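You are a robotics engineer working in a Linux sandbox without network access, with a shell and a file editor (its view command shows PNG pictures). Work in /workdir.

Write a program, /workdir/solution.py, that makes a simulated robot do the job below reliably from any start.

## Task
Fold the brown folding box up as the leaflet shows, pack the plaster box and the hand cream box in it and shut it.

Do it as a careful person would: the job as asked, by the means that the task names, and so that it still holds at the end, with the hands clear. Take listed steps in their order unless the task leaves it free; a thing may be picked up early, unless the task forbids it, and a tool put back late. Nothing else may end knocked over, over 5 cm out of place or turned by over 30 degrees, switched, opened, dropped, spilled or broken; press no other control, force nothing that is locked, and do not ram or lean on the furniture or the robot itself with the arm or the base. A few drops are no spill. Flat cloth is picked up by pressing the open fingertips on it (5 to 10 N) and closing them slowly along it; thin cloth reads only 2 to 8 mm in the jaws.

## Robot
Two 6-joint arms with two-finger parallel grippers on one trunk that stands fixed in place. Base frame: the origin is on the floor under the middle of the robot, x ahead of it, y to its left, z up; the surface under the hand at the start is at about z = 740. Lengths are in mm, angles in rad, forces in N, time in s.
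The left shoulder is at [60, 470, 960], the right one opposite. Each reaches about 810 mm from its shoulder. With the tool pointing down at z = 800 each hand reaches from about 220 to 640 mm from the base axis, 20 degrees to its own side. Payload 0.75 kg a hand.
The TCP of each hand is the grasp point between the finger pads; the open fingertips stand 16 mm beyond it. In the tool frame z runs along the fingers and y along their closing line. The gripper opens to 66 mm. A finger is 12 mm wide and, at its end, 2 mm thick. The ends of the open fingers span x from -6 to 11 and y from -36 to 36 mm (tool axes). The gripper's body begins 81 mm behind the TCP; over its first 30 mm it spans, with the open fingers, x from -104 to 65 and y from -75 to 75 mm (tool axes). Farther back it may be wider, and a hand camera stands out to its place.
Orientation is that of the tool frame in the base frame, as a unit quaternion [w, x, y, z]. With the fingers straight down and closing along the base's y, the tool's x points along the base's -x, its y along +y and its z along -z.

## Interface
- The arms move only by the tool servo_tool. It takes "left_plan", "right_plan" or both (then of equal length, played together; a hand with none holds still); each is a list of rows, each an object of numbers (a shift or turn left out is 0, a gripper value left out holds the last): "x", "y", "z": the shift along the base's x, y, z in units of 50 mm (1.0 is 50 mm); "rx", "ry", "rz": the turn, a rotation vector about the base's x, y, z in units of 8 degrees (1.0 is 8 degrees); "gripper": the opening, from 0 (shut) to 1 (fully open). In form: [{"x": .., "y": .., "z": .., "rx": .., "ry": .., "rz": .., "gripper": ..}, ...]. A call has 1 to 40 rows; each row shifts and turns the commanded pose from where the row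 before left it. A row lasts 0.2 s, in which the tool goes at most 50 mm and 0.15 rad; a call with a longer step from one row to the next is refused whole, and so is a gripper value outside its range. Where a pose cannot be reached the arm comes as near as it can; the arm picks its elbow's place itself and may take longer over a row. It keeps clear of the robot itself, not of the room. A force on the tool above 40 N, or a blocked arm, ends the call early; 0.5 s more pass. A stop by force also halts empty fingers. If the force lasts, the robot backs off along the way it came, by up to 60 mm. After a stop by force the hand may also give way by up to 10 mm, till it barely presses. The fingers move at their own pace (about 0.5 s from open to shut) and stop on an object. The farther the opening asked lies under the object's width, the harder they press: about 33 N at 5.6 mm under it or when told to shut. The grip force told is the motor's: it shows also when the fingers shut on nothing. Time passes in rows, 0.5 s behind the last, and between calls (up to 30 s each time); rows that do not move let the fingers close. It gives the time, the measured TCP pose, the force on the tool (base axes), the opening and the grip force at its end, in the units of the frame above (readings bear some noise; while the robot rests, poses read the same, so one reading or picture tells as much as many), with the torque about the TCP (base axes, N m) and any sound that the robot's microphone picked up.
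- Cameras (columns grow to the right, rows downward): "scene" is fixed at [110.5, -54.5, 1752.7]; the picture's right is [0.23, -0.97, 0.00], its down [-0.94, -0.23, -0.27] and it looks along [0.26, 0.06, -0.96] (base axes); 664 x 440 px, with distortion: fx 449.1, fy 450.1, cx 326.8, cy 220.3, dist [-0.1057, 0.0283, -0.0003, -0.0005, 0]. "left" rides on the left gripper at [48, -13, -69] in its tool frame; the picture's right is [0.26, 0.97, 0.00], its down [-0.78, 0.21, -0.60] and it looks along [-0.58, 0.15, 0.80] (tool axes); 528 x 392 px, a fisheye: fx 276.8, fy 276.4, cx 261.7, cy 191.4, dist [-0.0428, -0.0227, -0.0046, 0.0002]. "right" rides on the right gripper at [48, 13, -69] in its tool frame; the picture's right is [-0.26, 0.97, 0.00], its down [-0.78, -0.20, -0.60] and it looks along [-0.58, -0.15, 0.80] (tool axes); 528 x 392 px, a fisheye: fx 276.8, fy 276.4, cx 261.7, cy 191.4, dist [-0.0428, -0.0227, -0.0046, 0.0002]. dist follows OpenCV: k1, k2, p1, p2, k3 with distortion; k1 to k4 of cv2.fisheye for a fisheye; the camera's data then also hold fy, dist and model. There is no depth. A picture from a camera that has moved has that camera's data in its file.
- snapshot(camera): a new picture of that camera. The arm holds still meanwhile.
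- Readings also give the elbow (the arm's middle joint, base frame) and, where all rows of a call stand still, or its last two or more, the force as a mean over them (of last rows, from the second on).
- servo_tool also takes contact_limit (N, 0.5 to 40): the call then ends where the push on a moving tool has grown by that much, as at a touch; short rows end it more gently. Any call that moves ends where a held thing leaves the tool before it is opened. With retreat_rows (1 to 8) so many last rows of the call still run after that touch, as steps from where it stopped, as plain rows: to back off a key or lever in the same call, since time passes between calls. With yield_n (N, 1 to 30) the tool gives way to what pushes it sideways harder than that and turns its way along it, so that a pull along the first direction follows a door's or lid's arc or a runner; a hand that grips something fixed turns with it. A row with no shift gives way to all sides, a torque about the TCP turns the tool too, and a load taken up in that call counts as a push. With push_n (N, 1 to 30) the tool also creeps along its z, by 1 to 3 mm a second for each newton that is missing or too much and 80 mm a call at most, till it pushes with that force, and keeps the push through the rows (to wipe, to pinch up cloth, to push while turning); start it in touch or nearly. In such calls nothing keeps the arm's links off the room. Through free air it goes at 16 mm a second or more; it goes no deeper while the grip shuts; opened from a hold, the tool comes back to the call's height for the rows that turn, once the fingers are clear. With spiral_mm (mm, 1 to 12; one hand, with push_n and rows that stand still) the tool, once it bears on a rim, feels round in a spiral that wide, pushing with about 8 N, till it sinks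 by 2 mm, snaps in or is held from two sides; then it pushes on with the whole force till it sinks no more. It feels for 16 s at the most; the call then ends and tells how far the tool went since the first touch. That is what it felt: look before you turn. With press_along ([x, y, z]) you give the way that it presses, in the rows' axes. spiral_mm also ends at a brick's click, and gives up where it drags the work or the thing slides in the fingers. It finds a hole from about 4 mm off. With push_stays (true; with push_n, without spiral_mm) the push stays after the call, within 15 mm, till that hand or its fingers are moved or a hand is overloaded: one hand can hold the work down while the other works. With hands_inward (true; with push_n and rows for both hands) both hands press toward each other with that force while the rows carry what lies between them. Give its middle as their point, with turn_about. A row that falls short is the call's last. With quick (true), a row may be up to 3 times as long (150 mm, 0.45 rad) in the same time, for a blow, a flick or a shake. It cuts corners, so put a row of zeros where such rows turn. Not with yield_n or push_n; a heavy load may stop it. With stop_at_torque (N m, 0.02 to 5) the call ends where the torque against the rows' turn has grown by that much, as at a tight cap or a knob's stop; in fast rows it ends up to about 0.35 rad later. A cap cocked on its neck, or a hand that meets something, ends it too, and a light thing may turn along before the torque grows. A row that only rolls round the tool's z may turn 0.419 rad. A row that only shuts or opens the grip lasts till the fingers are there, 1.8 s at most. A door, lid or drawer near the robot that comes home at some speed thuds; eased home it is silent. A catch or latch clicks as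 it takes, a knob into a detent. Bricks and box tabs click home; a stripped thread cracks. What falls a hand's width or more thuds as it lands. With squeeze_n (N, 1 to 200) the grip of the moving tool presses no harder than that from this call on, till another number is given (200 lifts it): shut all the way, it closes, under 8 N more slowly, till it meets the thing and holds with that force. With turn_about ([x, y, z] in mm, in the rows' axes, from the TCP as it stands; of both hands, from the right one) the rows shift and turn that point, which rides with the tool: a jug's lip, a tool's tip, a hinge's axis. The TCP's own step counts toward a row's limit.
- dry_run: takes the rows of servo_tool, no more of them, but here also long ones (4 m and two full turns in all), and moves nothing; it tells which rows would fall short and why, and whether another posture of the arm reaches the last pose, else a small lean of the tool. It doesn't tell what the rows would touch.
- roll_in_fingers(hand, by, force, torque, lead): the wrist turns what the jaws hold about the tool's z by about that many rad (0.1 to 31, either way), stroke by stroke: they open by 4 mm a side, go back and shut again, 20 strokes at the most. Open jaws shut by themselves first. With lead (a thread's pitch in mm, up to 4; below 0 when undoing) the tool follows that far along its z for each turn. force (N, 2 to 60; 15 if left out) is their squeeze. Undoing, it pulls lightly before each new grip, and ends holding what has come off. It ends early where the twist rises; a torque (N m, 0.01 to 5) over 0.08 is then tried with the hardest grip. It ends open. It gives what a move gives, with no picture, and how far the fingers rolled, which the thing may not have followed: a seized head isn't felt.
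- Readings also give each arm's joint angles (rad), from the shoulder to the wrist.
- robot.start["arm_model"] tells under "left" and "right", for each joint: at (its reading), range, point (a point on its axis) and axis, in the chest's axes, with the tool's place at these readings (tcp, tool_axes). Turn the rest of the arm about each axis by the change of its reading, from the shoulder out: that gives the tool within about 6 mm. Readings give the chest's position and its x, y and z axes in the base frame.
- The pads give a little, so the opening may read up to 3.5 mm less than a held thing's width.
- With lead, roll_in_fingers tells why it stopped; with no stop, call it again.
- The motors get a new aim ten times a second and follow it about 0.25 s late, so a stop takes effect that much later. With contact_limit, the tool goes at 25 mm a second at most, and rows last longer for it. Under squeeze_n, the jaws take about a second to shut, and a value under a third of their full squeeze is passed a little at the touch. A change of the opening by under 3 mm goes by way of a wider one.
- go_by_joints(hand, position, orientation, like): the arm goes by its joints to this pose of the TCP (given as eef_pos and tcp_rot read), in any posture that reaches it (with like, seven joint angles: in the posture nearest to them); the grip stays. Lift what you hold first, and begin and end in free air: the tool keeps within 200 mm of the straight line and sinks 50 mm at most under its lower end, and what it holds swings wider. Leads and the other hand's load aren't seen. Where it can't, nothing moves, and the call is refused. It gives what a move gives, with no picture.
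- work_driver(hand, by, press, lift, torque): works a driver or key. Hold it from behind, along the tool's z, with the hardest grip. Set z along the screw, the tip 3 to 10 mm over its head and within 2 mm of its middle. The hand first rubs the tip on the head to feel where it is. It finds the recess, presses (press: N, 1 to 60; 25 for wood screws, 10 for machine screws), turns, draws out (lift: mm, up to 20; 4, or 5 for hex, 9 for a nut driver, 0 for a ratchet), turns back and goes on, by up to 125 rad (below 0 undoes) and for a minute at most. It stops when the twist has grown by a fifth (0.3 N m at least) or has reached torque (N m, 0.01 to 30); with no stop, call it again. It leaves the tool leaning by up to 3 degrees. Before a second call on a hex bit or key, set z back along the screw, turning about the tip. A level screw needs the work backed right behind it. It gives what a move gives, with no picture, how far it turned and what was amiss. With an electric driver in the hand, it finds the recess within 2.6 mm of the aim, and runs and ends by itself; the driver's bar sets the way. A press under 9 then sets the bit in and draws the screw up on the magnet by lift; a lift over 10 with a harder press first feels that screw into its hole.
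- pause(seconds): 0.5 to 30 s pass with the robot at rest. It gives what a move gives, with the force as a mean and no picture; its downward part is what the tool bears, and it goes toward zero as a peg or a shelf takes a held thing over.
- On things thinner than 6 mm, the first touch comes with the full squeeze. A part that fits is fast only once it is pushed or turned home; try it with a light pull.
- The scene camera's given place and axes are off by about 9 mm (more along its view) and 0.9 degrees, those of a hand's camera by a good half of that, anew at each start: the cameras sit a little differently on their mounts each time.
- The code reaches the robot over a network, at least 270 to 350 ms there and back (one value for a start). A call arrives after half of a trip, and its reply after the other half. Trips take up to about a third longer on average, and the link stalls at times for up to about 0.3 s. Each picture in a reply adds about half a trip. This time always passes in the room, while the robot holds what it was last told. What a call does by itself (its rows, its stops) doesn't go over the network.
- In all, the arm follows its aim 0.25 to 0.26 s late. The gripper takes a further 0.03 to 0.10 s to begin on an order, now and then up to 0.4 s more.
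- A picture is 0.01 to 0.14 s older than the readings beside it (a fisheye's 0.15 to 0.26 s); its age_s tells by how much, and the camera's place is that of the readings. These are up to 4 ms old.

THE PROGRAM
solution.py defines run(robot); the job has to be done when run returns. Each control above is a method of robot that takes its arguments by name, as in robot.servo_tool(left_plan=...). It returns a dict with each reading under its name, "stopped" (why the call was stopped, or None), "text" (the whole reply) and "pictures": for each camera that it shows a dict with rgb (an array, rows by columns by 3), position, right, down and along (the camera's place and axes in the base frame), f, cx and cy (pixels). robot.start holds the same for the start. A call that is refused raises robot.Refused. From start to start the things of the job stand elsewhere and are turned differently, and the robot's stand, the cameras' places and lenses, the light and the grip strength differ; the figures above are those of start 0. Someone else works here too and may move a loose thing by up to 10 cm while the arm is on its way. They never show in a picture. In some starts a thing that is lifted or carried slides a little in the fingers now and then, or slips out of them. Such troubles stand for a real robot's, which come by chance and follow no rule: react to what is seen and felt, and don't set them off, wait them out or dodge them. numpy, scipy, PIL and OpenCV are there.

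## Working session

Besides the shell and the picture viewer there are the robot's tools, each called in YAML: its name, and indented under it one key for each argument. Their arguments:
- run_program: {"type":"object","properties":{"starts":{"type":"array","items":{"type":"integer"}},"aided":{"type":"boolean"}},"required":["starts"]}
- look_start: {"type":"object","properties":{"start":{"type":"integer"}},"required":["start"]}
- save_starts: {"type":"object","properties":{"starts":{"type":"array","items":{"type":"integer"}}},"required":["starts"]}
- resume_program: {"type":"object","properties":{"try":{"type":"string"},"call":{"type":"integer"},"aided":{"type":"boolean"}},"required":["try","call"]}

Start 0 reads:
clock: 0.0
left_eef_pos: [337.1, 107.5, 1007.8]
left_tcp_rot: [-0.004, 0.001, 1.0, 0.004]
left_contact_force: [0.7, -1.2, 0.4]
left_ft_torque: [-0.01, 0.03, 0.0]
left_width: 66.1
left_gripper_force: 0.1
left_joint angles: [0.918, 0.351, 0.0, 1.265, 0.002, 1.538, 0.915]
left_elbow: [157.3, 344.6, 1219.1]
right_eef_pos: [384.1, -227.7, 1019.4]
right_tcp_rot: [-0.004, -0.001, 1.0, -0.003]
right_contact_force: [0.3, -0.1, -0.8]
right_ft_torque: [0.03, 0.03, 0.03]
right_width: 66.1
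right_gripper_force: 0.1
right_joint angles: [0.642, 0.166, 0.0, 1.496, 0.002, 1.492, 0.639]
right_elbow: [147.1, -403.8, 1242.7]
chest position: [0.2, 0.1, 960.2]
chest axes: [[1.0, 0.0, 0.0], [0.0, 1.0, 0.0], [0.0, 0.0, 1.0]]
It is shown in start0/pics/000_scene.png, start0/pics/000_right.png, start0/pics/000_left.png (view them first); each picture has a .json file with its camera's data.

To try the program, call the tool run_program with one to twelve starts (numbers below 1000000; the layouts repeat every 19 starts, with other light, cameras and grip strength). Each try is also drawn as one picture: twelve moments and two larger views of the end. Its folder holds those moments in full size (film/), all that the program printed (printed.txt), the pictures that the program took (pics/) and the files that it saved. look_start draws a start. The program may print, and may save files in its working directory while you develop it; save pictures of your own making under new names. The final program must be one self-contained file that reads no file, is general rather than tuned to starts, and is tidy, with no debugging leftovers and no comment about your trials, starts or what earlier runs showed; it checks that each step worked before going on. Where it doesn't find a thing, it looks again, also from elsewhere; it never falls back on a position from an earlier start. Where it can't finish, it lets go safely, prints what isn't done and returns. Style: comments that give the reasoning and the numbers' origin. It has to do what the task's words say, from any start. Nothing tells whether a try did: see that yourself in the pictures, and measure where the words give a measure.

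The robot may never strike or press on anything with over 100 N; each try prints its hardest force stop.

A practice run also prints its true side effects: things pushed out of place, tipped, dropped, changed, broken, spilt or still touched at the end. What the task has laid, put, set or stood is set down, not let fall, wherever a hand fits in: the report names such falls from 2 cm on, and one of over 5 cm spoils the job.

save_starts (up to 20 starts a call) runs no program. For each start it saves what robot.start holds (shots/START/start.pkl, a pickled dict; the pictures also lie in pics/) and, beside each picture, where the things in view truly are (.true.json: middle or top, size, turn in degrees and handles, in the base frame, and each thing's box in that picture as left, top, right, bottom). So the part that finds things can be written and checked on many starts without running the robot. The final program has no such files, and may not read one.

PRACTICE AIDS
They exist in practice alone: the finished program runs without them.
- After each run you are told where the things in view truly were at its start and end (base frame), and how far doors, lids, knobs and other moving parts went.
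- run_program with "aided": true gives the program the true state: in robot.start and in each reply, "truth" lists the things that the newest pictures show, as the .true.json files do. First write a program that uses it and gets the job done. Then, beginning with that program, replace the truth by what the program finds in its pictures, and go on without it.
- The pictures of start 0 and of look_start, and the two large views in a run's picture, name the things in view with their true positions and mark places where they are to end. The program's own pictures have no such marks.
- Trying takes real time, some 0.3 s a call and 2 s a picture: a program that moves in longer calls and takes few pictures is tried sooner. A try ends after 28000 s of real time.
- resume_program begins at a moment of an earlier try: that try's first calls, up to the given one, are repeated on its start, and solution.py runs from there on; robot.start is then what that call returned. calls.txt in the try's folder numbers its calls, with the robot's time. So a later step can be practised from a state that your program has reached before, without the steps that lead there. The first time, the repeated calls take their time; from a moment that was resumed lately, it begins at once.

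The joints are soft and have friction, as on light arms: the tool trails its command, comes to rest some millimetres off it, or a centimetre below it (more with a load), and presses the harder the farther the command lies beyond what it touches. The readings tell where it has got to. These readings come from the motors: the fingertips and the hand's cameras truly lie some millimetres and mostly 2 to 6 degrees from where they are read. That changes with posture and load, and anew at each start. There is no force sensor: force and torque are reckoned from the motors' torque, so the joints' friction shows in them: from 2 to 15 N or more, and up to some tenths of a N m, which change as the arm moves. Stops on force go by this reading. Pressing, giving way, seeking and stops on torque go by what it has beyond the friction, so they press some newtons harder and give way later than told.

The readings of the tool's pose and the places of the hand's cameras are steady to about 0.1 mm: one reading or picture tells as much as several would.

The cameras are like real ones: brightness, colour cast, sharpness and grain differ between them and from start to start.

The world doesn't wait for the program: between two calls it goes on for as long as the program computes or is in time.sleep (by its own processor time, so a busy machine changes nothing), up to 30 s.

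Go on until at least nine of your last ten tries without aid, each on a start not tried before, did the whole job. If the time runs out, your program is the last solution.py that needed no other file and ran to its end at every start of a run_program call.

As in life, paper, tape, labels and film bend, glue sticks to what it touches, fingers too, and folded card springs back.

```bash
cd /workdir && ls -laR . | head -50 && cat start0/pics/*.json; nproc; free -g; python3 -V
```

```text
.:
total 16
drwxr-xr-x  4 agent agent 4096 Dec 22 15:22 .
drwxr-xr-x 22 root  root  4096 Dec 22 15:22 ..
drwxr-xr-x  2 agent agent 4096 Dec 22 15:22 pics
drwxr-xr-x  3 agent agent 4096 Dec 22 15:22 start0

./pics:
total 8
drwxr-xr-x 2 agent agent 4096 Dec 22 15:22 .
drwxr-xr-x 4 agent agent 4096 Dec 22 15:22 ..

./start0:
total 12
drwxr-xr-x 3 agent agent 4096 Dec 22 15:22 .
drwxr-xr-x 4 agent agent 4096 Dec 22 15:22 ..
drwxr-xr-x 2 agent agent 4096 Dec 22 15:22 pics

./start0/pics:
total 960
drwxr-xr-x 2 agent agent   4096 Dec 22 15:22 .
drwxr-xr-x 3 agent agent   4096 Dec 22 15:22 ..
-rw-r--r-- 1 agent agent    272 Jan  1  1970 000_left.json
-rw-r--r-- 1 agent agent 275205 Jan  1  1970 000_left.png
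-rw-r--r-- 1 agent agent    276 Jan  1  1970 000_right.json
-rw-r--r-- 1 agent agent 283110 Jan  1  1970 000_right.png
-rw-r--r-- 1 agent agent    275 Jan  1  1970 000_scene.json
-rw-r--r-- 1 agent agent 396303 Jan  1  1970 000_scene.png
{"position": [290.1, 94.8, 1077.6], "right": [-0.2538, 0.9671, 0.0118], "down": [0.7823, 0.198, 0.5905], "along": [0.5688, 0.1592, -0.8069], "f": 276.8, "cx": 261.7, "cy": 191.4, "fy": 276.4, "dist": [-0.0428, -0.0227, -0.0046, 0.0002], "model": "fisheye", "age_s": 0.228}{"position": [336.5, -214.2, 1088.9], "right": [0.2543, 0.9671, -0.0078], "down": [0.7825, -0.201, 0.5894], "along": [0.5684, -0.1559, -0.8079], "f": 276.8, "cx": 261.7, "cy": 191.4, "fy": 276.4, "dist": [-0.0428, -0.0227, -0.0046, 0.0002], "model": "fisheye", "age_s": 0.244}{"position": [110.5, -54.5, 1752.7], "right": [0.2349, -0.972, 0.0], "down": [-0.9362, -0.2262, -0.2689], "along": [0.2613, 0.0631, -0.9632], "f": 449.1, "cx": 326.8, "cy": 220.3, "fy": 450.1, "dist": [-0.1057, 0.0283, -0.0003, -0.0005, 0], "model": "radial", "age_s": 0.051}2
               total        used        free      shared  buff/cache   available
Mem:               3           0           3           0           0           3
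Swap:              0           0           0
Python 3.13.15
```

View /workdir/start0/pics/000_scene.png

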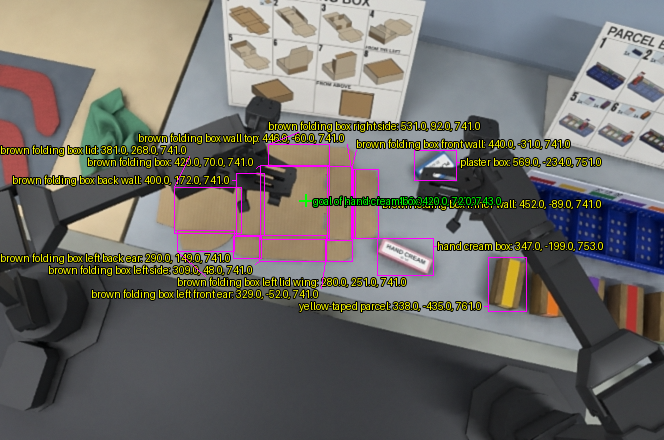

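View /workdir/start0/pics/000_right.png

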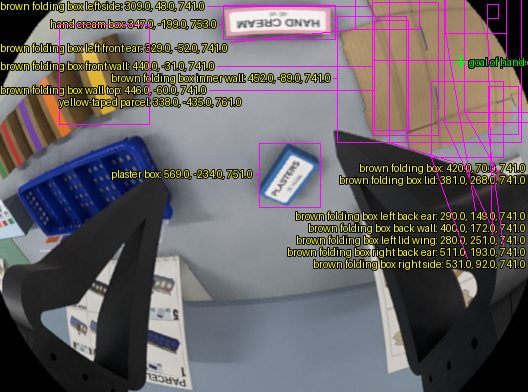

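View /workdir/start0/pics/000_left.png

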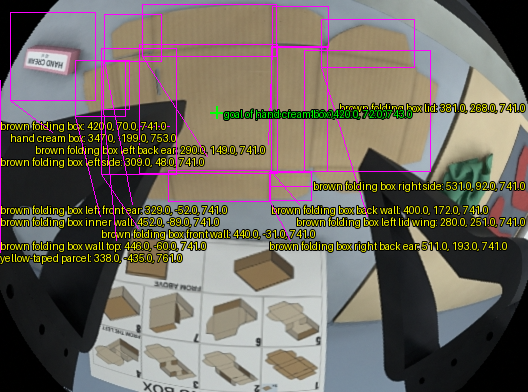

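save_starts:
  starts: [0,1,2,3,4,5,6,7,8,9,10,11,12,13,14,15,16,17,18]

```text
shots/0: start.pkl, pics/000_scene.true.json, pics/000_right.true.json, pics/000_left.true.json
shots/1: start.pkl, pics/000_scene.true.json, pics/000_right.true.json, pics/000_left.true.json
shots/2: start.pkl, pics/000_scene.true.json, pics/000_right.true.json, pics/000_left.true.json
shots/3: start.pkl, pics/000_scene.true.json, pics/000_right.true.json, pics/000_left.true.json
shots/4: start.pkl, pics/000_scene.true.json, pics/000_right.true.json, pics/000_left.true.json
shots/5: start.pkl, pics/000_scene.true.json, pics/000_right.true.json, pics/000_left.true.json
shots/6: start.pkl, pics/000_scene.true.json, pics/000_right.true.json, pics/000_left.true.json
shots/7: start.pkl, pics/000_scene.true.json, pics/000_right.true.json, pics/000_left.true.json
shots/8: start.pkl, pics/000_scene.true.json, pics/000_right.true.json, pics/000_left.true.json
shots/9: start.pkl, pics/000_scene.true.json, pics/000_right.true.json, pics/000_left.true.json
shots/10: start.pkl, pics/000_scene.true.json, pics/000_right.true.json, pics/000_left.true.json
shots/11: start.pkl, pics/000_scene.true.json, pics/000_right.true.json, pics/000_left.true.json
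shots/12: start.pkl, pics/000_scene.true.json, pics/000_right.true.json, pics/000_left.true.json
shots/13: start.pkl, pics/000_scene.true.json, pics/000_right.true.json, pics/000_left.true.json
shots/14: start.pkl, pics/000_scene.true.json, pics/000_right.true.json, pics/000_left.true.json
shots/15: start.pkl, pics/000_scene.true.json, pics/000_right.true.json, pics/000_left.true.json
shots/16: start.pkl, pics/000_scene.true.json, pics/000_right.true.json, pics/000_left.true.json
shots/17: start.pkl, pics/000_scene.true.json, pics/000_right.true.json, pics/000_left.true.json
shots/18: start.pkl, pics/000_scene.true.json, pics/000_right.true.json, pics/000_left.true.json
```

```bash
cd /workdir && ls -R shots/0; cat shots/0/pics/000_scene.true.json; echo; python3 -c "
import pickle
d=pickle.load(open('shots/0/start.pkl','rb'))
for k,v in d.items():
    if k!='pictures': print(k, v)
print({k:{a:(b if a!='rgb' else b.shape) for a,b in v.items()} for k,v in d['pictures'].items()})
"; pip list 2>/dev/null
```

```text
shots/0:
pics
start.pkl

shots/0/pics:
000_left.json
000_left.png
000_left.true.json
000_right.json
000_right.png
000_right.true.json
000_scene.json
000_scene.png
000_scene.true.json
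{"time_s": 0.0, "things": [{"name": "brown folding box", "centre": [420.0, 70.0, 741.0], "size": [173.0, 153.0, 3.0], "yaw": 11.0, "tilt": 0, "foot_top_z": [740.0, 743.0], "box": [260, 165, 329, 239]}, {"name": "plaster box", "centre": [569.0, -234.0, 751.0], "size": [88.0, 52.0, 22.0], "yaw": 138.0, "tilt": 0, "foot_top_z": [740.0, 762.0], "box": [414, 150, 456, 180]}, {"name": "brown folding box inside", "top": [420.0, 72.0, 743.0], "size": [146.0, 116.0], "yaw": 11.0}, {"name": "hand cream box", "centre": [347.0, -199.0, 753.0], "size": [118.0, 34.0, 26.0], "yaw": -101.0, "tilt": 0, "foot_top_z": [740.0, 766.0], "box": [377, 238, 433, 275]}, {"name": "brown folding box left back ear", "centre": [290.0, 149.0, 741.0], "handles": [[296.0, 173.0, 741.0]], "moves": "turns", "axis": [0.98, 0.19, 0.0], "pivot": [295.0, 120.0, 741.0], "now": 0.0, "shut_open": [90.0, 0.0], "box": [233, 236, 261, 258]}, {"name": "brown folding box left side", "centre": [309.0, 48.0, 741.0], "moves": "turns", "axis": [-0.19, 0.98, 0.0], "pivot": [335.0, 54.0, 741.0], "now": -0.0, "shut_open": [90.0, 0.0], "box": [259, 235, 326, 261]}, {"name": "brown folding box back wall", "centre": [400.0, 172.0, 741.0], "moves": "turns", "axis": [0.98, 0.19, 0.0], "pivot": [405.0, 145.0, 741.0], "now": -0.0, "shut_open": [90.0, 0.0], "box": [236, 173, 264, 235]}, {"name": "brown folding box left lid wing", "centre": [280.0, 251.0, 741.0], "handles": [[262.0, 260.0, 741.0]], "moves": "turns", "axis": [-0.19, 0.98, 0.0], "pivot": [301.0, 252.0, 741.0], "now": 0.0, "shut_open": [90.0, 0.0], "box": [177, 230, 234, 251]}, {"name": "brown folding box lid", "centre": [381.0, 268.0, 741.0], "moves": "turns", "axis": [0.98, 0.19, 0.0], "pivot": [395.0, 197.0, 741.0], "now": 0.0, "shut_open": [90.0, 0.0], "box": [174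, 187, 241, 233]}, {"name": "brown folding box left front ear", "centre": [329.0, -52.0, 741.0], "handles": [[344.0, -72.0, 741.0]], "moves": "turns", "axis": [-0.98, -0.19, 0.0], "pivot": [323.0, -24.0, 741.0], "now": -0.0, "shut_open": [90.0, 0.0], "box": [325, 240, 352, 261]}, {"name": "brown folding box inner wall", "centre": [452.0, -89.0, 741.0], "handles": [[455.0, -107.0, 741.0]], "moves": "turns", "axis": [-0.98, -0.19, 0.0], "pivot": [447.0, -64.0, 741.0], "now": -0.0, "shut_open": [90.0, 0.0], "box": [353, 169, 378, 238]}, {"name": "brown folding box front wall", "centre": [440.0, -31.0, 741.0], "moves": "turns", "axis": [-0.98, -0.19, 0.0], "pivot": [435.0, -5.0, 741.0], "now": -0.0, "shut_open": [90.0, 0.0], "box": [327, 166, 352, 240]}, {"name": "brown folding box right back ear", "centre": [511.0, 193.0, 741.0], "handles": [[503.0, 214.0, 741.0]], "moves": "turns", "axis": [0.98, 0.19, 0.0], "pivot": [518.0, 164.0, 741.0], "now": 0.0, "shut_open": [90.0, 0.0]}, {"name": "brown folding box wall top", "centre": [446.0, -60.0, 741.0], "moves": "turns", "axis": [-0.98, -0.19, 0.0], "pivot": [445.0, -57.0, 741.0], "now": -0.0, "shut_open": [90.0, 0.0], "box": [351, 169, 355, 238]}, {"name": "brown folding box right side", "centre": [531.0, 92.0, 741.0], "moves": "turns", "axis": [0.19, -0.98, 0.0], "pivot": [505.0, 87.0, 741.0], "now": -0.0, "shut_open": [90.0, 0.0], "box": [268, 144, 329, 166]}, {"name": "yellow-taped parcel", "centre": [338.0, -435.0, 761.0], "size": [54.0, 104.0, 42.0], "yaw": -93.0, "tilt": 0, "foot_top_z": [740.0, 782.0], "box": [488, 257, 526, 311]}]}
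stopped None
text clock: 0.0
left_eef_pos: [337.1, 107.5, 1007.8]
left_tcp_rot: [-0.004, 0.001, 1.0, 0.004]
left_contact_force: [0.7, -1.2, 0.4]
left_ft_torque: [-0.01, 0.03, 0.0]
left_width: 66.1
left_gripper_force: 0.1
left_joint angles: [0.918, 0.351, 0.0, 1.265, 0.002, 1.538, 0.915]
left_elbow: [157.3, 344.6, 1219.1]
right_eef_pos: [384.1, -227.7, 1019.4]
right_tcp_rot: [-0.004, -0.001, 1.0, -0.003]
right_contact_force: [0.3, -0.1, -0.8]
right_ft_torque: [0.03, 0.03, 0.03]
right_width: 66.1
right_gripper_force: 0.1
right_joint angles: [0.642, 0.166, 0.0, 1.496, 0.002, 1.492, 0.639]
right_elbow: [147.1, -403.8, 1242.7]
chest position: [0.2, 0.1, 960.2]
chest axes: [[1.0, 0.0, 0.0], [0.0, 1.0, 0.0], [0.0, 0.0, 1.0]]
clock 0.0
left_eef_pos [337.1, 107.5, 1007.8]
left_tcp_rot [-0.004, 0.001, 1.0, 0.004]
left_contact_force [0.7, -1.2, 0.4]
left_ft_torque [-0.01, 0.03, 0.0]
left_width 66.1
left_gripper_force 0.1
left_joint angles [0.918, 0.351, 0.0, 1.265, 0.002, 1.538, 0.915]
left_elbow [157.3, 344.6, 1219.1]
right_eef_pos [384.1, -227.7, 1019.4]
right_tcp_rot [-0.004, -0.001, 1.0, -0.003]
right_contact_force [0.3, -0.1, -0.8]
right_ft_torque [0.03, 0.03, 0.03]
right_width 66.1
right_gripper_force 0.1
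right_joint angles [0.642, 0.166, 0.0, 1.496, 0.002, 1.492, 0.639]
right_elbow [147.1, -403.8, 1242.7]
chest position [0.2, 0.1, 960.2]
chest axes [[1.0, 0.0, 0.0], [0.0, 1.0, 0.0], [0.0, 0.0, 1.0]]
arm_model {'left': {'at': [0.91717, 0.35099, 0.0, 1.26536, 0.00192, 1.53798, 0.91473], 'range': [[-3.05433, 3.05433], [-1.81514, 1.22173], [0.0, 0.0], [0.03491, 3.10669], [-3.05433, 3.05433], [-1.8326, 2.19911], [-3.05433, 3.05433]], 'point': [[60.0, 470.0, -48.0], [60.0, 470.0, 0.0], [60.0, 470.0, 0.0], [156.7, 343.7, 261.2], [278.2, 185.1, 252.2], [338.9, 105.8, 247.6], [338.0, 106.7, 142.9]], 'axis': [[0.0, 0.0, -1.0], [0.7939, 0.6081, 0.0], [0.0, 0.0, 0.0], [0.7939, 0.6081, 0.0], [-0.6074, 0.7931, 0.0454], [0.7938, 0.6081, -0.0018], [0.0091, -0.0088, 0.9999]], 'slides': [False, False, False, False, False, False, False], 'tcp': [337.2, 107.6, 47.9], 'tool_axes': [[-1.0, 0.0016, 0.0083], [0.0016, 1.0, 0.0088], [-0.0083, 0.0088, -0.9999]]}, 'right': {'at': [0.64193, 0.16546, 0.0, 1.49557, 0.00087, 1.49191, 0.63879], 'range': [[-3.05433, 3.05433], [-1.81514, 1.22173], [0.0, 0.0], [0.03491, 3.10669], [-3.05433, 3.05433], [-1.8326, 2.19911], [-3.05433, 3.05433]], 'point': [[60.0, -470.0, -48.1], [60.0, -470.0, 0.0], [60.0, -470.0, 0.0], [146.6, -405.3, 286.1], [306.2, -286.0, 268.1], [385.9, -226.4, 259.1], [384.9, -227.0, 154.4]], 'axis': [[0.0, 0.0, 1.0], [-0.5987, 0.801, 0.0], [0.0, 0.0, 0.0], [-0.5987, 0.801, 0.0], [0.7977, 0.5963, -0.09], [-0.5986, 0.801, 0.0009], [-0.0096, -0.0061, -0.9999]], 'slides': [False, False, False, False, False, False, False], 'tcp': [384.1, -227.6, 59.4], 'tool_axes': [[-1.0, -0.0023, 0.0088], [-0.0023, 1.0, -0.006], [-0.0088, -0.0061, -0.9999]]}}
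{'scene': {'position': array([ 110.5,  -54.5, 1752.7]), 'right': array([ 0.2349, -0.972 ,  0.    ]), 'down': array([-0.9362, -0.2262, -0.2689]), 'along': array([ 0.2613,  0.0631, -0.9632]), 'f': 449.1, 'cx': 326.8, 'cy': 220.3, 'fy': 450.1, 'dist': array([-0.1057,  0.0283, -0.0003, -0.0005,  0.    ]), 'model': 'radial', 'age_s': 0.051, 'rgb': (440, 664, 3)}, 'right': {'position': array([ 336.5, -214.2, 1088.9]), 'right': array([ 0.2543,  0.9671, -0.0078]), 'down': array([ 0.7825, -0.201 ,  0.5894]), 'along': array([ 0.5684, -0.1559, -0.8079]), 'f': 276.8, 'cx': 261.7, 'cy': 191.4, 'fy': 276.4, 'dist': array([-0.0428, -0.0227, -0.0046,  0.0002]), 'model': 'fisheye', 'age_s': 0.244, 'rgb': (392, 528, 3)}, 'left': {'position': array([ 290.1,   94.8, 1077.6]), 'right': array([-0.2538,  0.9671,  0.0118]), 'down': array([0.7823, 0.198 , 0.5905]), 'along': array([ 0.5688,  0.1592, -0.8069]), 'f': 276.8, 'cx': 261.7, 'cy': 191.4, 'fy': 276.4, 'dist': array([-0.0428, -0.0227, -0.0046,  0.0002]), 'model': 'fisheye', 'age_s': 0.228, 'rgb': (392, 528, 3)}}
```

```bash
cd /workdir && mkdir -p tmp && python3 -c "
import cv2, numpy as np
ims=[cv2.imread(f'shots/{i}/pics/000_scene.png') for i in range(19)]
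for i,im in enumerate(ims): cv2.putText(im,str(i),(10,430),0,1,(0,255,255),2); print(im.shape)
ims=[cv2.resize(i,(664,440)) for i in ims]
cv2.imwrite('tmp/a.png',np.vstack([np.hstack(ims[r*3:r*3+3]) for r in range(3)]))
cv2.imwrite('tmp/b.png',np.vstack([np.hstack(ims[9+r*3:9+r*3+3]) for r in range(3)]))
"
```

```text
(440, 664, 3)
(440, 664, 3)
(440, 664, 3)
(440, 664, 3)
(440, 664, 3)
(440, 664, 3)
(440, 664, 3)
(440, 664, 3)
(440, 664, 3)
(440, 664, 3)
(440, 664, 3)
(440, 664, 3)
(440, 664, 3)
(440, 664, 3)
(440, 664, 3)
(440, 664, 3)
(440, 664, 3)
(440, 664, 3)
(440, 664, 3)
```

View /workdir/tmp/a.png

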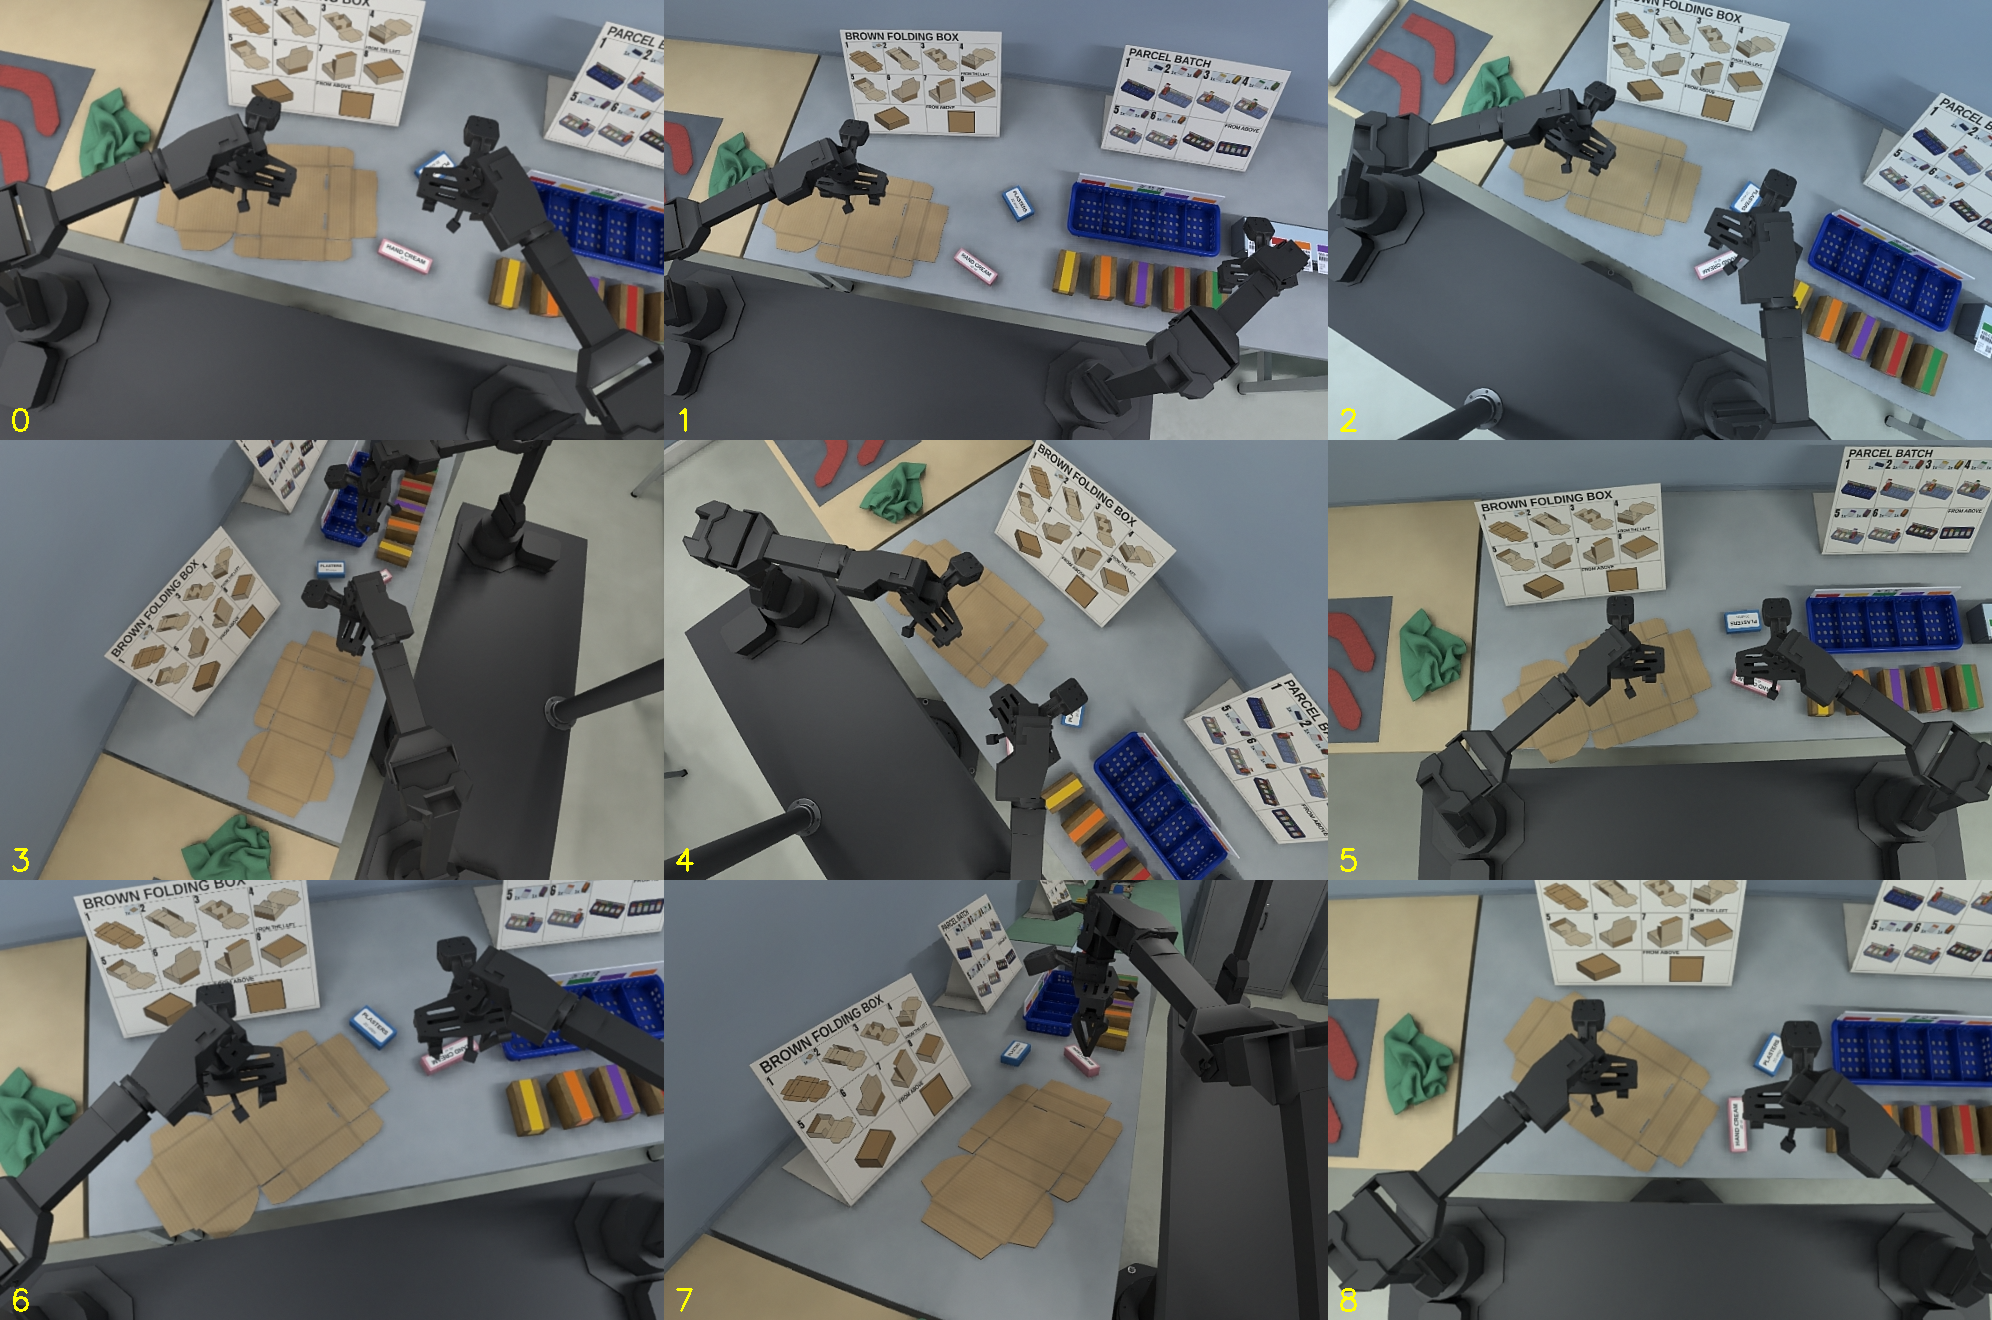

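View /workdir/tmp/b.png

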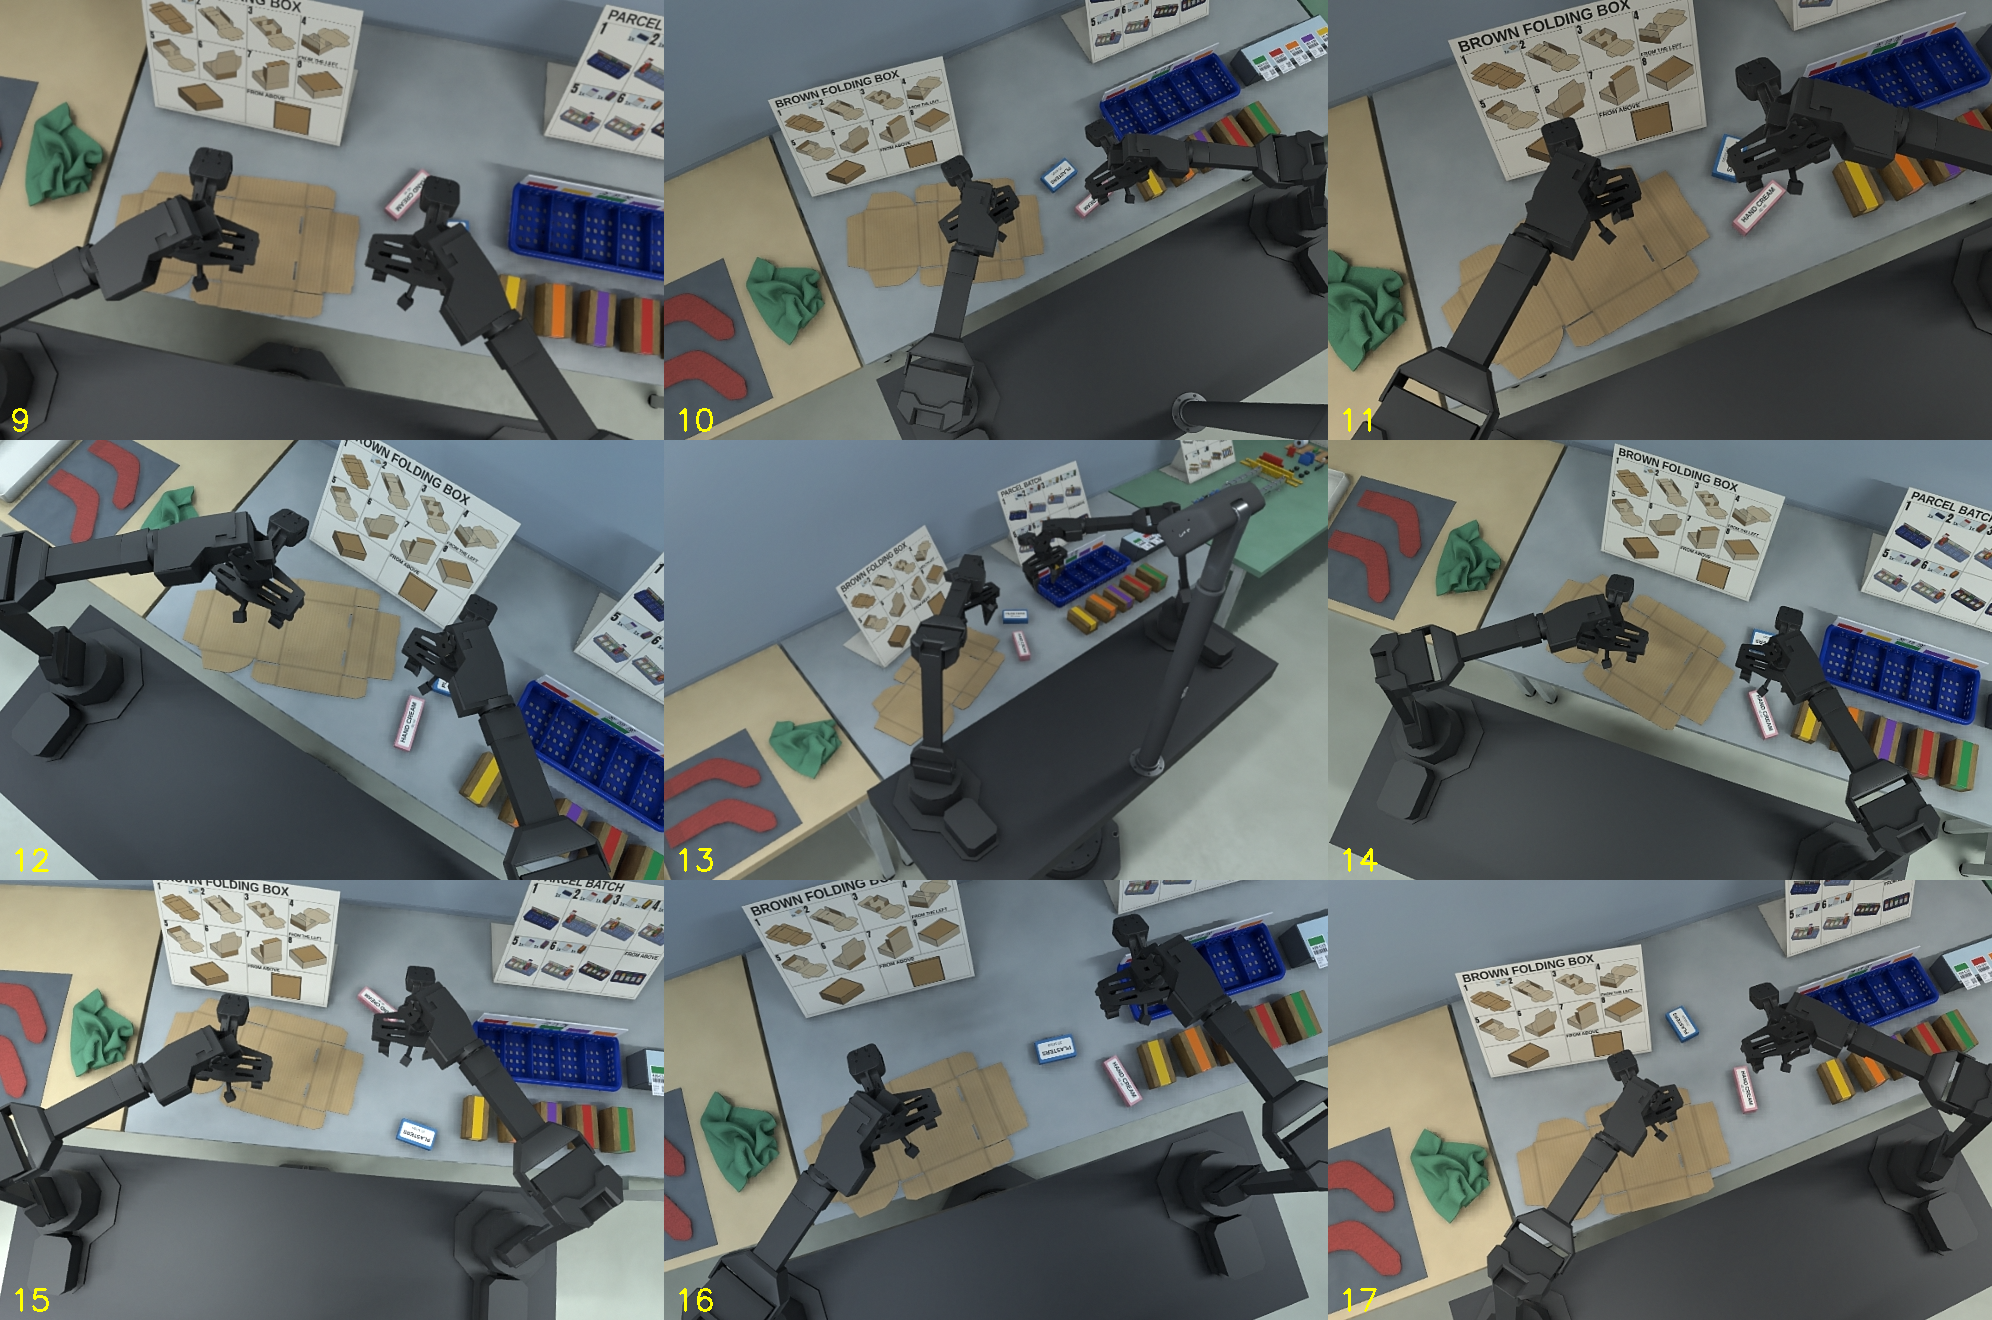

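```bash
cd /workdir && python3 -c "
import json,pickle
for i in range(19):
    d=pickle.load(open(f'shots/{i}/start.pkl','rb'))
    T={}
    for c in ['scene','left','right']:
        for t in json.load(open(f'shots/{i}/pics/000_{c}.true.json'))['things']: T[t['name']]=t
    print(i, d['left_eef_pos'], d['right_eef_pos'], d['chest position'], d['pictures']['scene']['position'], d['pictures']['scene']['f'])
    for n,t in T.items():
        if 'size' in t: print('    ',n,t.get('centre',t.get('top')),t['size'],t['yaw'])
"; python3 -c "
import sys,scipy,cv2,numpy;print(scipy.__version__,cv2.__version__,numpy.__version__); help('modules')" 2>/dev/null | head -80
```

```text
0 [337.1, 107.5, 1007.8] [384.1, -227.7, 1019.4] [0.2, 0.1, 960.2] [ 110.5  -54.5 1752.7] 449.1
     brown folding box [420.0, 70.0, 741.0] [173.0, 153.0, 3.0] 11.0
     plaster box [569.0, -234.0, 751.0] [88.0, 52.0, 22.0] 138.0
     brown folding box inside [420.0, 72.0, 743.0] [146.0, 116.0] 11.0
     hand cream box [347.0, -199.0, 753.0] [118.0, 34.0, 26.0] -101.0
     yellow-taped parcel [338.0, -435.0, 761.0] [54.0, 104.0, 42.0] -93.0
1 [342.8, 89.0, 1043.2] [308.6, -732.2, 956.0] [0.1, -0.0, 960.0] [  20.8 -267.8 1904. ] 462.7
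     brown folding box [395.0, 141.0, 741.0] [173.0, 153.0, 3.0] -1.0
     plaster box [509.0, -233.0, 751.0] [88.0, 52.0, 22.0] -142.0
     brown folding box inside [395.0, 143.0, 743.0] [146.0, 116.0] -1.0
     hand cream box [315.0, -154.0, 753.0] [118.0, 34.0, 26.0] -117.0
     green-taped parcel [338.0, -757.0, 768.0] [57.0, 110.0, 56.0] -89.0
     red-taped parcel [338.0, -664.0, 765.0] [56.0, 108.0, 50.0] -88.0
     purple-taped parcel [338.0, -571.0, 763.0] [55.0, 106.0, 46.0] -91.0
     orange-taped parcel [338.0, -478.0, 766.0] [56.0, 102.0, 53.0] -87.0
     route basket [515.0, -570.0, 787.0] [400.0, 156.0, 94.0] -90.0
2 [353.0, 25.9, 999.5] [324.2, -320.2, 1060.5] [-0.2, -0.0, 959.8] [ 158.5 -228.8 1772.9] 398.1
     brown folding box [440.0, -8.0, 741.0] [173.0, 153.0, 3.0] 11.0
     plaster box [527.0, -322.0, 751.0] [88.0, 52.0, 22.0] 170.0
     brown folding box inside [440.0, -6.0, 743.0] [146.0, 116.0] 11.0
     hand cream box [338.0, -326.0, 753.0] [118.0, 34.0, 26.0] 142.0
3 [349.2, 60.0, 1032.6] [405.1, -245.1, 1036.5] [0.0, -0.1, 960.0] [ 304.8  370.8 1728.1] 365.6
     brown folding box [420.0, 142.0, 741.0] [173.0, 153.0, 3.0] -2.0
     plaster box [514.0, -264.0, 751.0] [88.0, 52.0, 22.0] -161.0
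     brown folding box inside [420.0, 143.0, 743.0] [146.0, 116.0] -2.0
     hand cream box [370.0, -257.0, 753.0] [118.0, 34.0, 26.0] 52.0
     yellow-taped parcel [338.0, -385.0, 761.0] [54.0, 104.0, 42.0] -93.0
     orange-taped parcel [338.0, -478.0, 766.0] [56.0, 102.0, 53.0] -87.0
4 [328.1, 134.6, 1056.9] [331.4, -124.7, 1039.9] [-0.1, -0.0, 959.9] [ 297.4 -110.  1760.5] 374.9
     brown folding box [434.0, 161.0, 741.0] [173.0, 153.0, 3.0] 12.0
     plaster box [495.0, -186.0, 751.0] [88.0, 52.0, 22.0] 42.0
     brown folding box inside [434.0, 163.0, 743.0] [146.0, 116.0] 12.0
     hand cream box [325.0, -140.0, 753.0] [118.0, 34.0, 26.0] -122.0
     yellow-taped parcel [338.0, -335.0, 761.0] [54.0, 104.0, 42.0] -93.0
5 [330.4, 128.6, 1054.2] [320.3, -150.6, 1047.6] [0.1, 0.0, 960.0] [  77.1   83.9 2084.1] 542.4
     brown folding box [391.0, 131.0, 741.0] [173.0, 153.0, 3.0] 18.0
     plaster box [535.0, -159.0, 751.0] [88.0, 52.0, 22.0] 93.0
     brown folding box inside [390.0, 133.0, 743.0] [146.0, 116.0] 18.0
     hand cream box [371.0, -178.0, 753.0] [118.0, 34.0, 26.0] 66.0
     yellow-taped parcel [338.0, -335.0, 761.0] [54.0, 104.0, 42.0] -93.0
6 [323.7, 143.0, 1044.0] [370.2, -193.7, 1010.8] [-0.0, 0.0, 960.0] [  44.1   64.3 1725.2] 532.2
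     brown folding box [412.0, 75.0, 741.0] [173.0, 153.0, 3.0] 28.0
     plaster box [567.0, -120.0, 751.0] [88.0, 52.0, 22.0] -144.0
     brown folding box inside [412.0, 77.0, 743.0] [146.0, 116.0] 28.0
     hand cream box [478.0, -262.0, 753.0] [118.0, 34.0, 26.0] 107.0
     yellow-taped parcel [338.0, -385.0, 761.0] [54.0, 104.0, 42.0] -93.0
7 [351.8, 44.8, 1022.2] [399.5, -390.2, 992.4] [-0.1, 0.2, 960.1] [ 312.5  667.  1379.1] 428.9
     brown folding box [423.0, -5.0, 741.0] [173.0, 153.0, 3.0] -16.0
     plaster box [566.0, -283.0, 751.0] [88.0, 52.0, 22.0] -97.0
     brown folding box inside [424.0, -4.0, 743.0] [146.0, 116.0] -16.0
     hand cream box [392.0, -302.0, 753.0] [118.0, 34.0, 26.0] 133.0
     yellow-taped parcel [338.0, -435.0, 761.0] [54.0, 104.0, 42.0] -93.0
     orange-taped parcel [338.0, -528.0, 766.0] [56.0, 102.0, 53.0] -87.0
     purple-taped parcel [338.0, -621.0, 763.0] [55.0, 106.0, 46.0] -91.0
8 [379.2, 177.5, 973.0] [330.1, -128.5, 1040.7] [-0.0, -0.0, 960.1] [ 221.7   69.2 1747.5] 446.3
     brown folding box [420.0, 134.0, 741.0] [173.0, 153.0, 3.0] -33.0
     plaster box [509.0, -188.0, 751.0] [88.0, 52.0, 22.0] -29.0
     brown folding box inside [421.0, 135.0, 743.0] [146.0, 116.0] -33.0
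     hand cream box [346.0, -104.0, 753.0] [118.0, 34.0, 26.0] 2.0
9 [341.4, 95.7, 1039.5] [368.3, -198.3, 1009.9] [0.2, 0.0, 960.0] [ 241.   -93.9 1748.3] 499.8
     brown folding box [422.0, 66.0, 741.0] [173.0, 153.0, 3.0] 4.0
     plaster box [495.0, -320.0, 751.0] [88.0, 52.0, 22.0] -171.0
     brown folding box inside [422.0, 68.0, 743.0] [146.0, 116.0] 4.0
     hand cream box [576.0, -211.0, 753.0] [118.0, 34.0, 26.0] 147.0
     yellow-taped parcel [388.0, -435.0, 761.0] [54.0, 104.0, 42.0] -93.0
10 [326.3, 261.5, 1064.2] [287.7, -29.8, 1015.2] [-0.0, -0.1, 960.0] [  48.3  395.1 2085.8] 542.4
     brown folding box [427.0, 254.0, 741.0] [173.0, 153.0, 3.0] -21.0
     plaster box [455.0, -29.0, 751.0] [88.0, 52.0, 22.0] 104.0
     brown folding box inside [427.0, 255.0, 743.0] [146.0, 116.0] -21.0
     hand cream box [352.0, -82.0, 753.0] [118.0, 34.0, 26.0] 105.0
     yellow-taped parcel [338.0, -235.0, 761.0] [54.0, 104.0, 42.0] -93.0
     orange-taped parcel [338.0, -328.0, 766.0] [56.0, 102.0, 53.0] -87.0
11 [380.8, 172.3, 975.3] [339.3, -99.7, 1032.4] [-0.0, -0.0, 960.0] [ 116.9  161.5 1719.5] 542.0
     brown folding box [403.0, 169.0, 741.0] [173.0, 153.0, 3.0] 10.0
     plaster box [488.0, -129.0, 751.0] [88.0, 52.0, 22.0] 141.0
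     brown folding box inside [403.0, 171.0, 743.0] [146.0, 116.0] 10.0
     hand cream box [372.0, -137.0, 753.0] [118.0, 34.0, 26.0] -65.0
12 [313.1, 166.6, 1060.9] [397.0, -130.7, 969.2] [-0.0, 0.1, 960.2] [ 123.7  -85.5 1698.4] 430.2
     brown folding box [425.0, 147.0, 741.0] [173.0, 153.0, 3.0] 23.0
     plaster box [501.0, -161.0, 751.0] [88.0, 52.0, 22.0] 13.0
     brown folding box inside [424.0, 148.0, 743.0] [146.0, 116.0] 23.0
     hand cream box [357.0, -140.0, 753.0] [118.0, 34.0, 26.0] 13.0
     yellow-taped parcel [338.0, -335.0, 761.0] [54.0, 104.0, 42.0] -93.0
     orange-taped parcel [338.0, -428.0, 766.0] [56.0, 102.0, 53.0] -87.0
13 [326.3, 137.7, 1017.6] [380.3, -172.9, 974.4] [-0.0, 0.2, 959.9] [-545.6  798.2 2006.7] 542.4
     brown folding box [463.0, 143.0, 741.0] [173.0, 153.0, 3.0] 22.0
     plaster box [507.0, -172.0, 751.0] [88.0, 52.0, 22.0] -128.0
     brown folding box inside [462.0, 145.0, 743.0] [146.0, 116.0] 22.0
     hand cream box [383.0, -90.0, 753.0] [118.0, 34.0, 26.0] 152.0
     yellow-taped parcel [338.0, -335.0, 761.0] [54.0, 104.0, 42.0] -93.0
     orange-taped parcel [338.0, -428.0, 766.0] [56.0, 102.0, 53.0] -87.0
14 [330.2, 128.7, 996.7] [372.3, -190.1, 976.7] [-0.1, 0.1, 960.0] [   9.   -94.9 2027.8] 542.4
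     brown folding box [420.0, 69.0, 741.0] [173.0, 153.0, 3.0] -14.0
     plaster box [548.0, -192.0, 751.0] [88.0, 52.0, 22.0] 93.0
     brown folding box inside [421.0, 70.0, 743.0] [146.0, 116.0] -14.0
     hand cream box [367.0, -225.0, 753.0] [118.0, 34.0, 26.0] -145.0
     yellow-taped parcel [388.0, -335.0, 761.0] [54.0, 104.0, 42.0] -93.0
     orange-taped parcel [388.0, -428.0, 766.0] [56.0, 102.0, 53.0] -87.0
15 [334.4, 116.2, 992.4] [409.9, -206.0, 991.5] [-0.0, 0.1, 959.9] [ 131.1  -69.2 1757.1] 415.4
     brown folding box [434.0, 48.0, 741.0] [173.0, 153.0, 3.0] -10.0
     plaster box [288.0, -292.0, 751.0] [88.0, 52.0, 22.0] 76.0
     brown folding box inside [434.0, 49.0, 743.0] [146.0, 116.0] -10.0
     hand cream box [613.0, -180.0, 753.0] [118.0, 34.0, 26.0] 54.0
     yellow-taped parcel [338.0, -435.0, 761.0] [54.0, 104.0, 42.0] -93.0
16 [348.1, 68.2, 1032.2] [433.6, -372.2, 1004.8] [-0.1, -0.1, 960.0] [ 241.9  -61.5 1815.6] 465.1
     brown folding box [362.0, 34.0, 741.0] [173.0, 153.0, 3.0] 5.0
     plaster box [445.0, -274.0, 751.0] [88.0, 52.0, 22.0] 85.0
     brown folding box inside [362.0, 36.0, 743.0] [146.0, 116.0] 5.0
     hand cream box [326.0, -396.0, 753.0] [118.0, 34.0, 26.0] -168.0
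     yellow-taped parcel [338.0, -485.0, 761.0] [54.0, 104.0, 42.0] -93.0
     orange-taped parcel [338.0, -578.0, 766.0] [56.0, 102.0, 53.0] -87.0
17 [341.7, 94.3, 1013.9] [369.1, -196.7, 1024.3] [0.1, -0.0, 959.8] [  51.3  196.  2054.3] 542.4
     brown folding box [354.0, 75.0, 741.0] [173.0, 153.0, 3.0] -8.0
     plaster box [633.0, -130.0, 751.0] [88.0, 52.0, 22.0] 8.0
     brown folding box inside [354.0, 77.0, 743.0] [146.0, 116.0] -8.0
     hand cream box [405.0, -208.0, 753.0] [118.0, 34.0, 26.0] 169.0
18 [332.0, 123.8, 1037.5] [320.5, -151.0, 1011.4] [-0.2, 0.1, 960.0] [ 196.5 -204.7 1770.2] 395.1
     brown folding box [392.0, 78.0, 741.0] [173.0, 153.0, 3.0] 32.0
     plaster box [474.0, -170.0, 751.0] [88.0, 52.0, 22.0] 173.0
     brown folding box inside [391.0, 80.0, 743.0] [146.0, 116.0] 32.0
     hand cream box [366.0, -270.0, 753.0] [118.0, 34.0, 26.0] 68.0
1.16.1 4.12.0 2.3.5

Please wait a moment while I gather a list of all available modules...

OpenGL              _stat               fcntl               readline
PIL                 _statistics         filecmp             reprlib
__future__          _string             fileinput           resource
__hello__           _strptime           fnmatch             rlcompleter
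__phello__          _struct             fractions           robot_link
_abc                _suggestions        fsspec              runpy
_aix_support        _symtable           ftplib              sched
_android_support    _sysconfig          functools           scipy
_apple_support      _sysconfigdata__linux_x86_64-linux-gnu gc                  secrets
_ast                _testbuffer         genericpath         select
_asyncio            _testcapi           getopt              selectors
_bisect             _testclinic         getpass             shelve
_blake2             _testclinic_limited gettext             shlex
_bz2                _testexternalinspection glfw                shutil
_codecs             _testimportmultiple glob                signal
_codecs_cn          _testinternalcapi   graphlib            site
_codecs_hk          _testlimitedcapi    grp                 smtplib
_codecs_iso2022     _testmultiphase     gzip                socket
_codecs_jp          _testsinglephase    hashlib             socketserver
_codecs_kr          _thread             heapq               sqlite3
_codecs_tw          _threading_local    hmac                sre_compile
_collections        _tokenize           html                sre_constants
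_collections_abc    _tracemalloc        http                sre_parse
_colorize           _typing             idlelib             ssl
_compat_pickle      _uuid               imaplib             stat
_compression        _warnings           importlib           statistics
_contextvars        _weakref            importlib_resources string
_csv                _weakrefset         inspect             stringprep
_ctypes             _xxtestfuzz         io                  struct
_ctypes_test        _zoneinfo           ipaddress           subprocess
_curses             abc                 itertools           symtable
_curses_panel       absl                json                sys
_datetime           antigravity         keyword             sysconfig
_dbm                argparse            linecache           syslog
_decimal            array               locale              tabnanny
_elementtree        ast                 logging             tarfile
_functools          asyncio             lzma                tempfile
_gdbm               atexit              mailbox             termios
_hashlib            base64              marshal             test
_heapq              bdb                 math                textwrap
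_imp                binascii            mimetypes           this
_interpchannels     bisect              mmap                threading
_interpqueues       builtins            modulefinder        time
_interpreters       bz2                 mujoco              timeit
_io                 cProfile            multiprocessing     tkinter
_ios_support        calendar            netrc               token
_json               cmath               ntpath              tokenize
_locale             cmd                 nturl2path          tomllib
_lsprof             code                numbers             trace
_lzma               codecs              numpy               traceback
_markupbase         codeop              opcode              tracemalloc
_md5                collections         operator            tty
_multibytecodec     colorsys            optparse            turtle
_multiprocessing    compileall          os                  turtledemo
_opcode             concurrent          pathlib             types
_opcode_metadata    configparser        pdb                 typing
_operator           contextlib          pickle              typing_extensions
_osx_support        contextvars         pickletools         unicodedata
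_pickle             copy                pkgutil             unittest
_posixshmem         copyreg             platform            urllib
_posixsubprocess    csv                 plistlib            uuid
_py_abc             ctypes              poplib              venv
_pydatetime         curses              posix               warnings
_pydecimal          cv2                 posixpath           wave
_pyio               dataclasses         pprint              weakref
_pylong             datetime            profile             webbrowser
_pyrepl             dbm                 pstats              wsgiref
_queue              decimal             pty                 xml
_random             difflib             pwd                 xmlrpc
_sha1               dis                 py_compile          xxlimited
_sha2               doctest             pyclbr              xxlimited_35
_sha3               email               pydoc               xxsubtype
_signal             encodings           pydoc_data          zipapp
_sitebuiltins       ensurepip           pyexpat             zipfile
_socket             enum                queue               zipimport
_sqlite3            errno               quopri              zipp
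```

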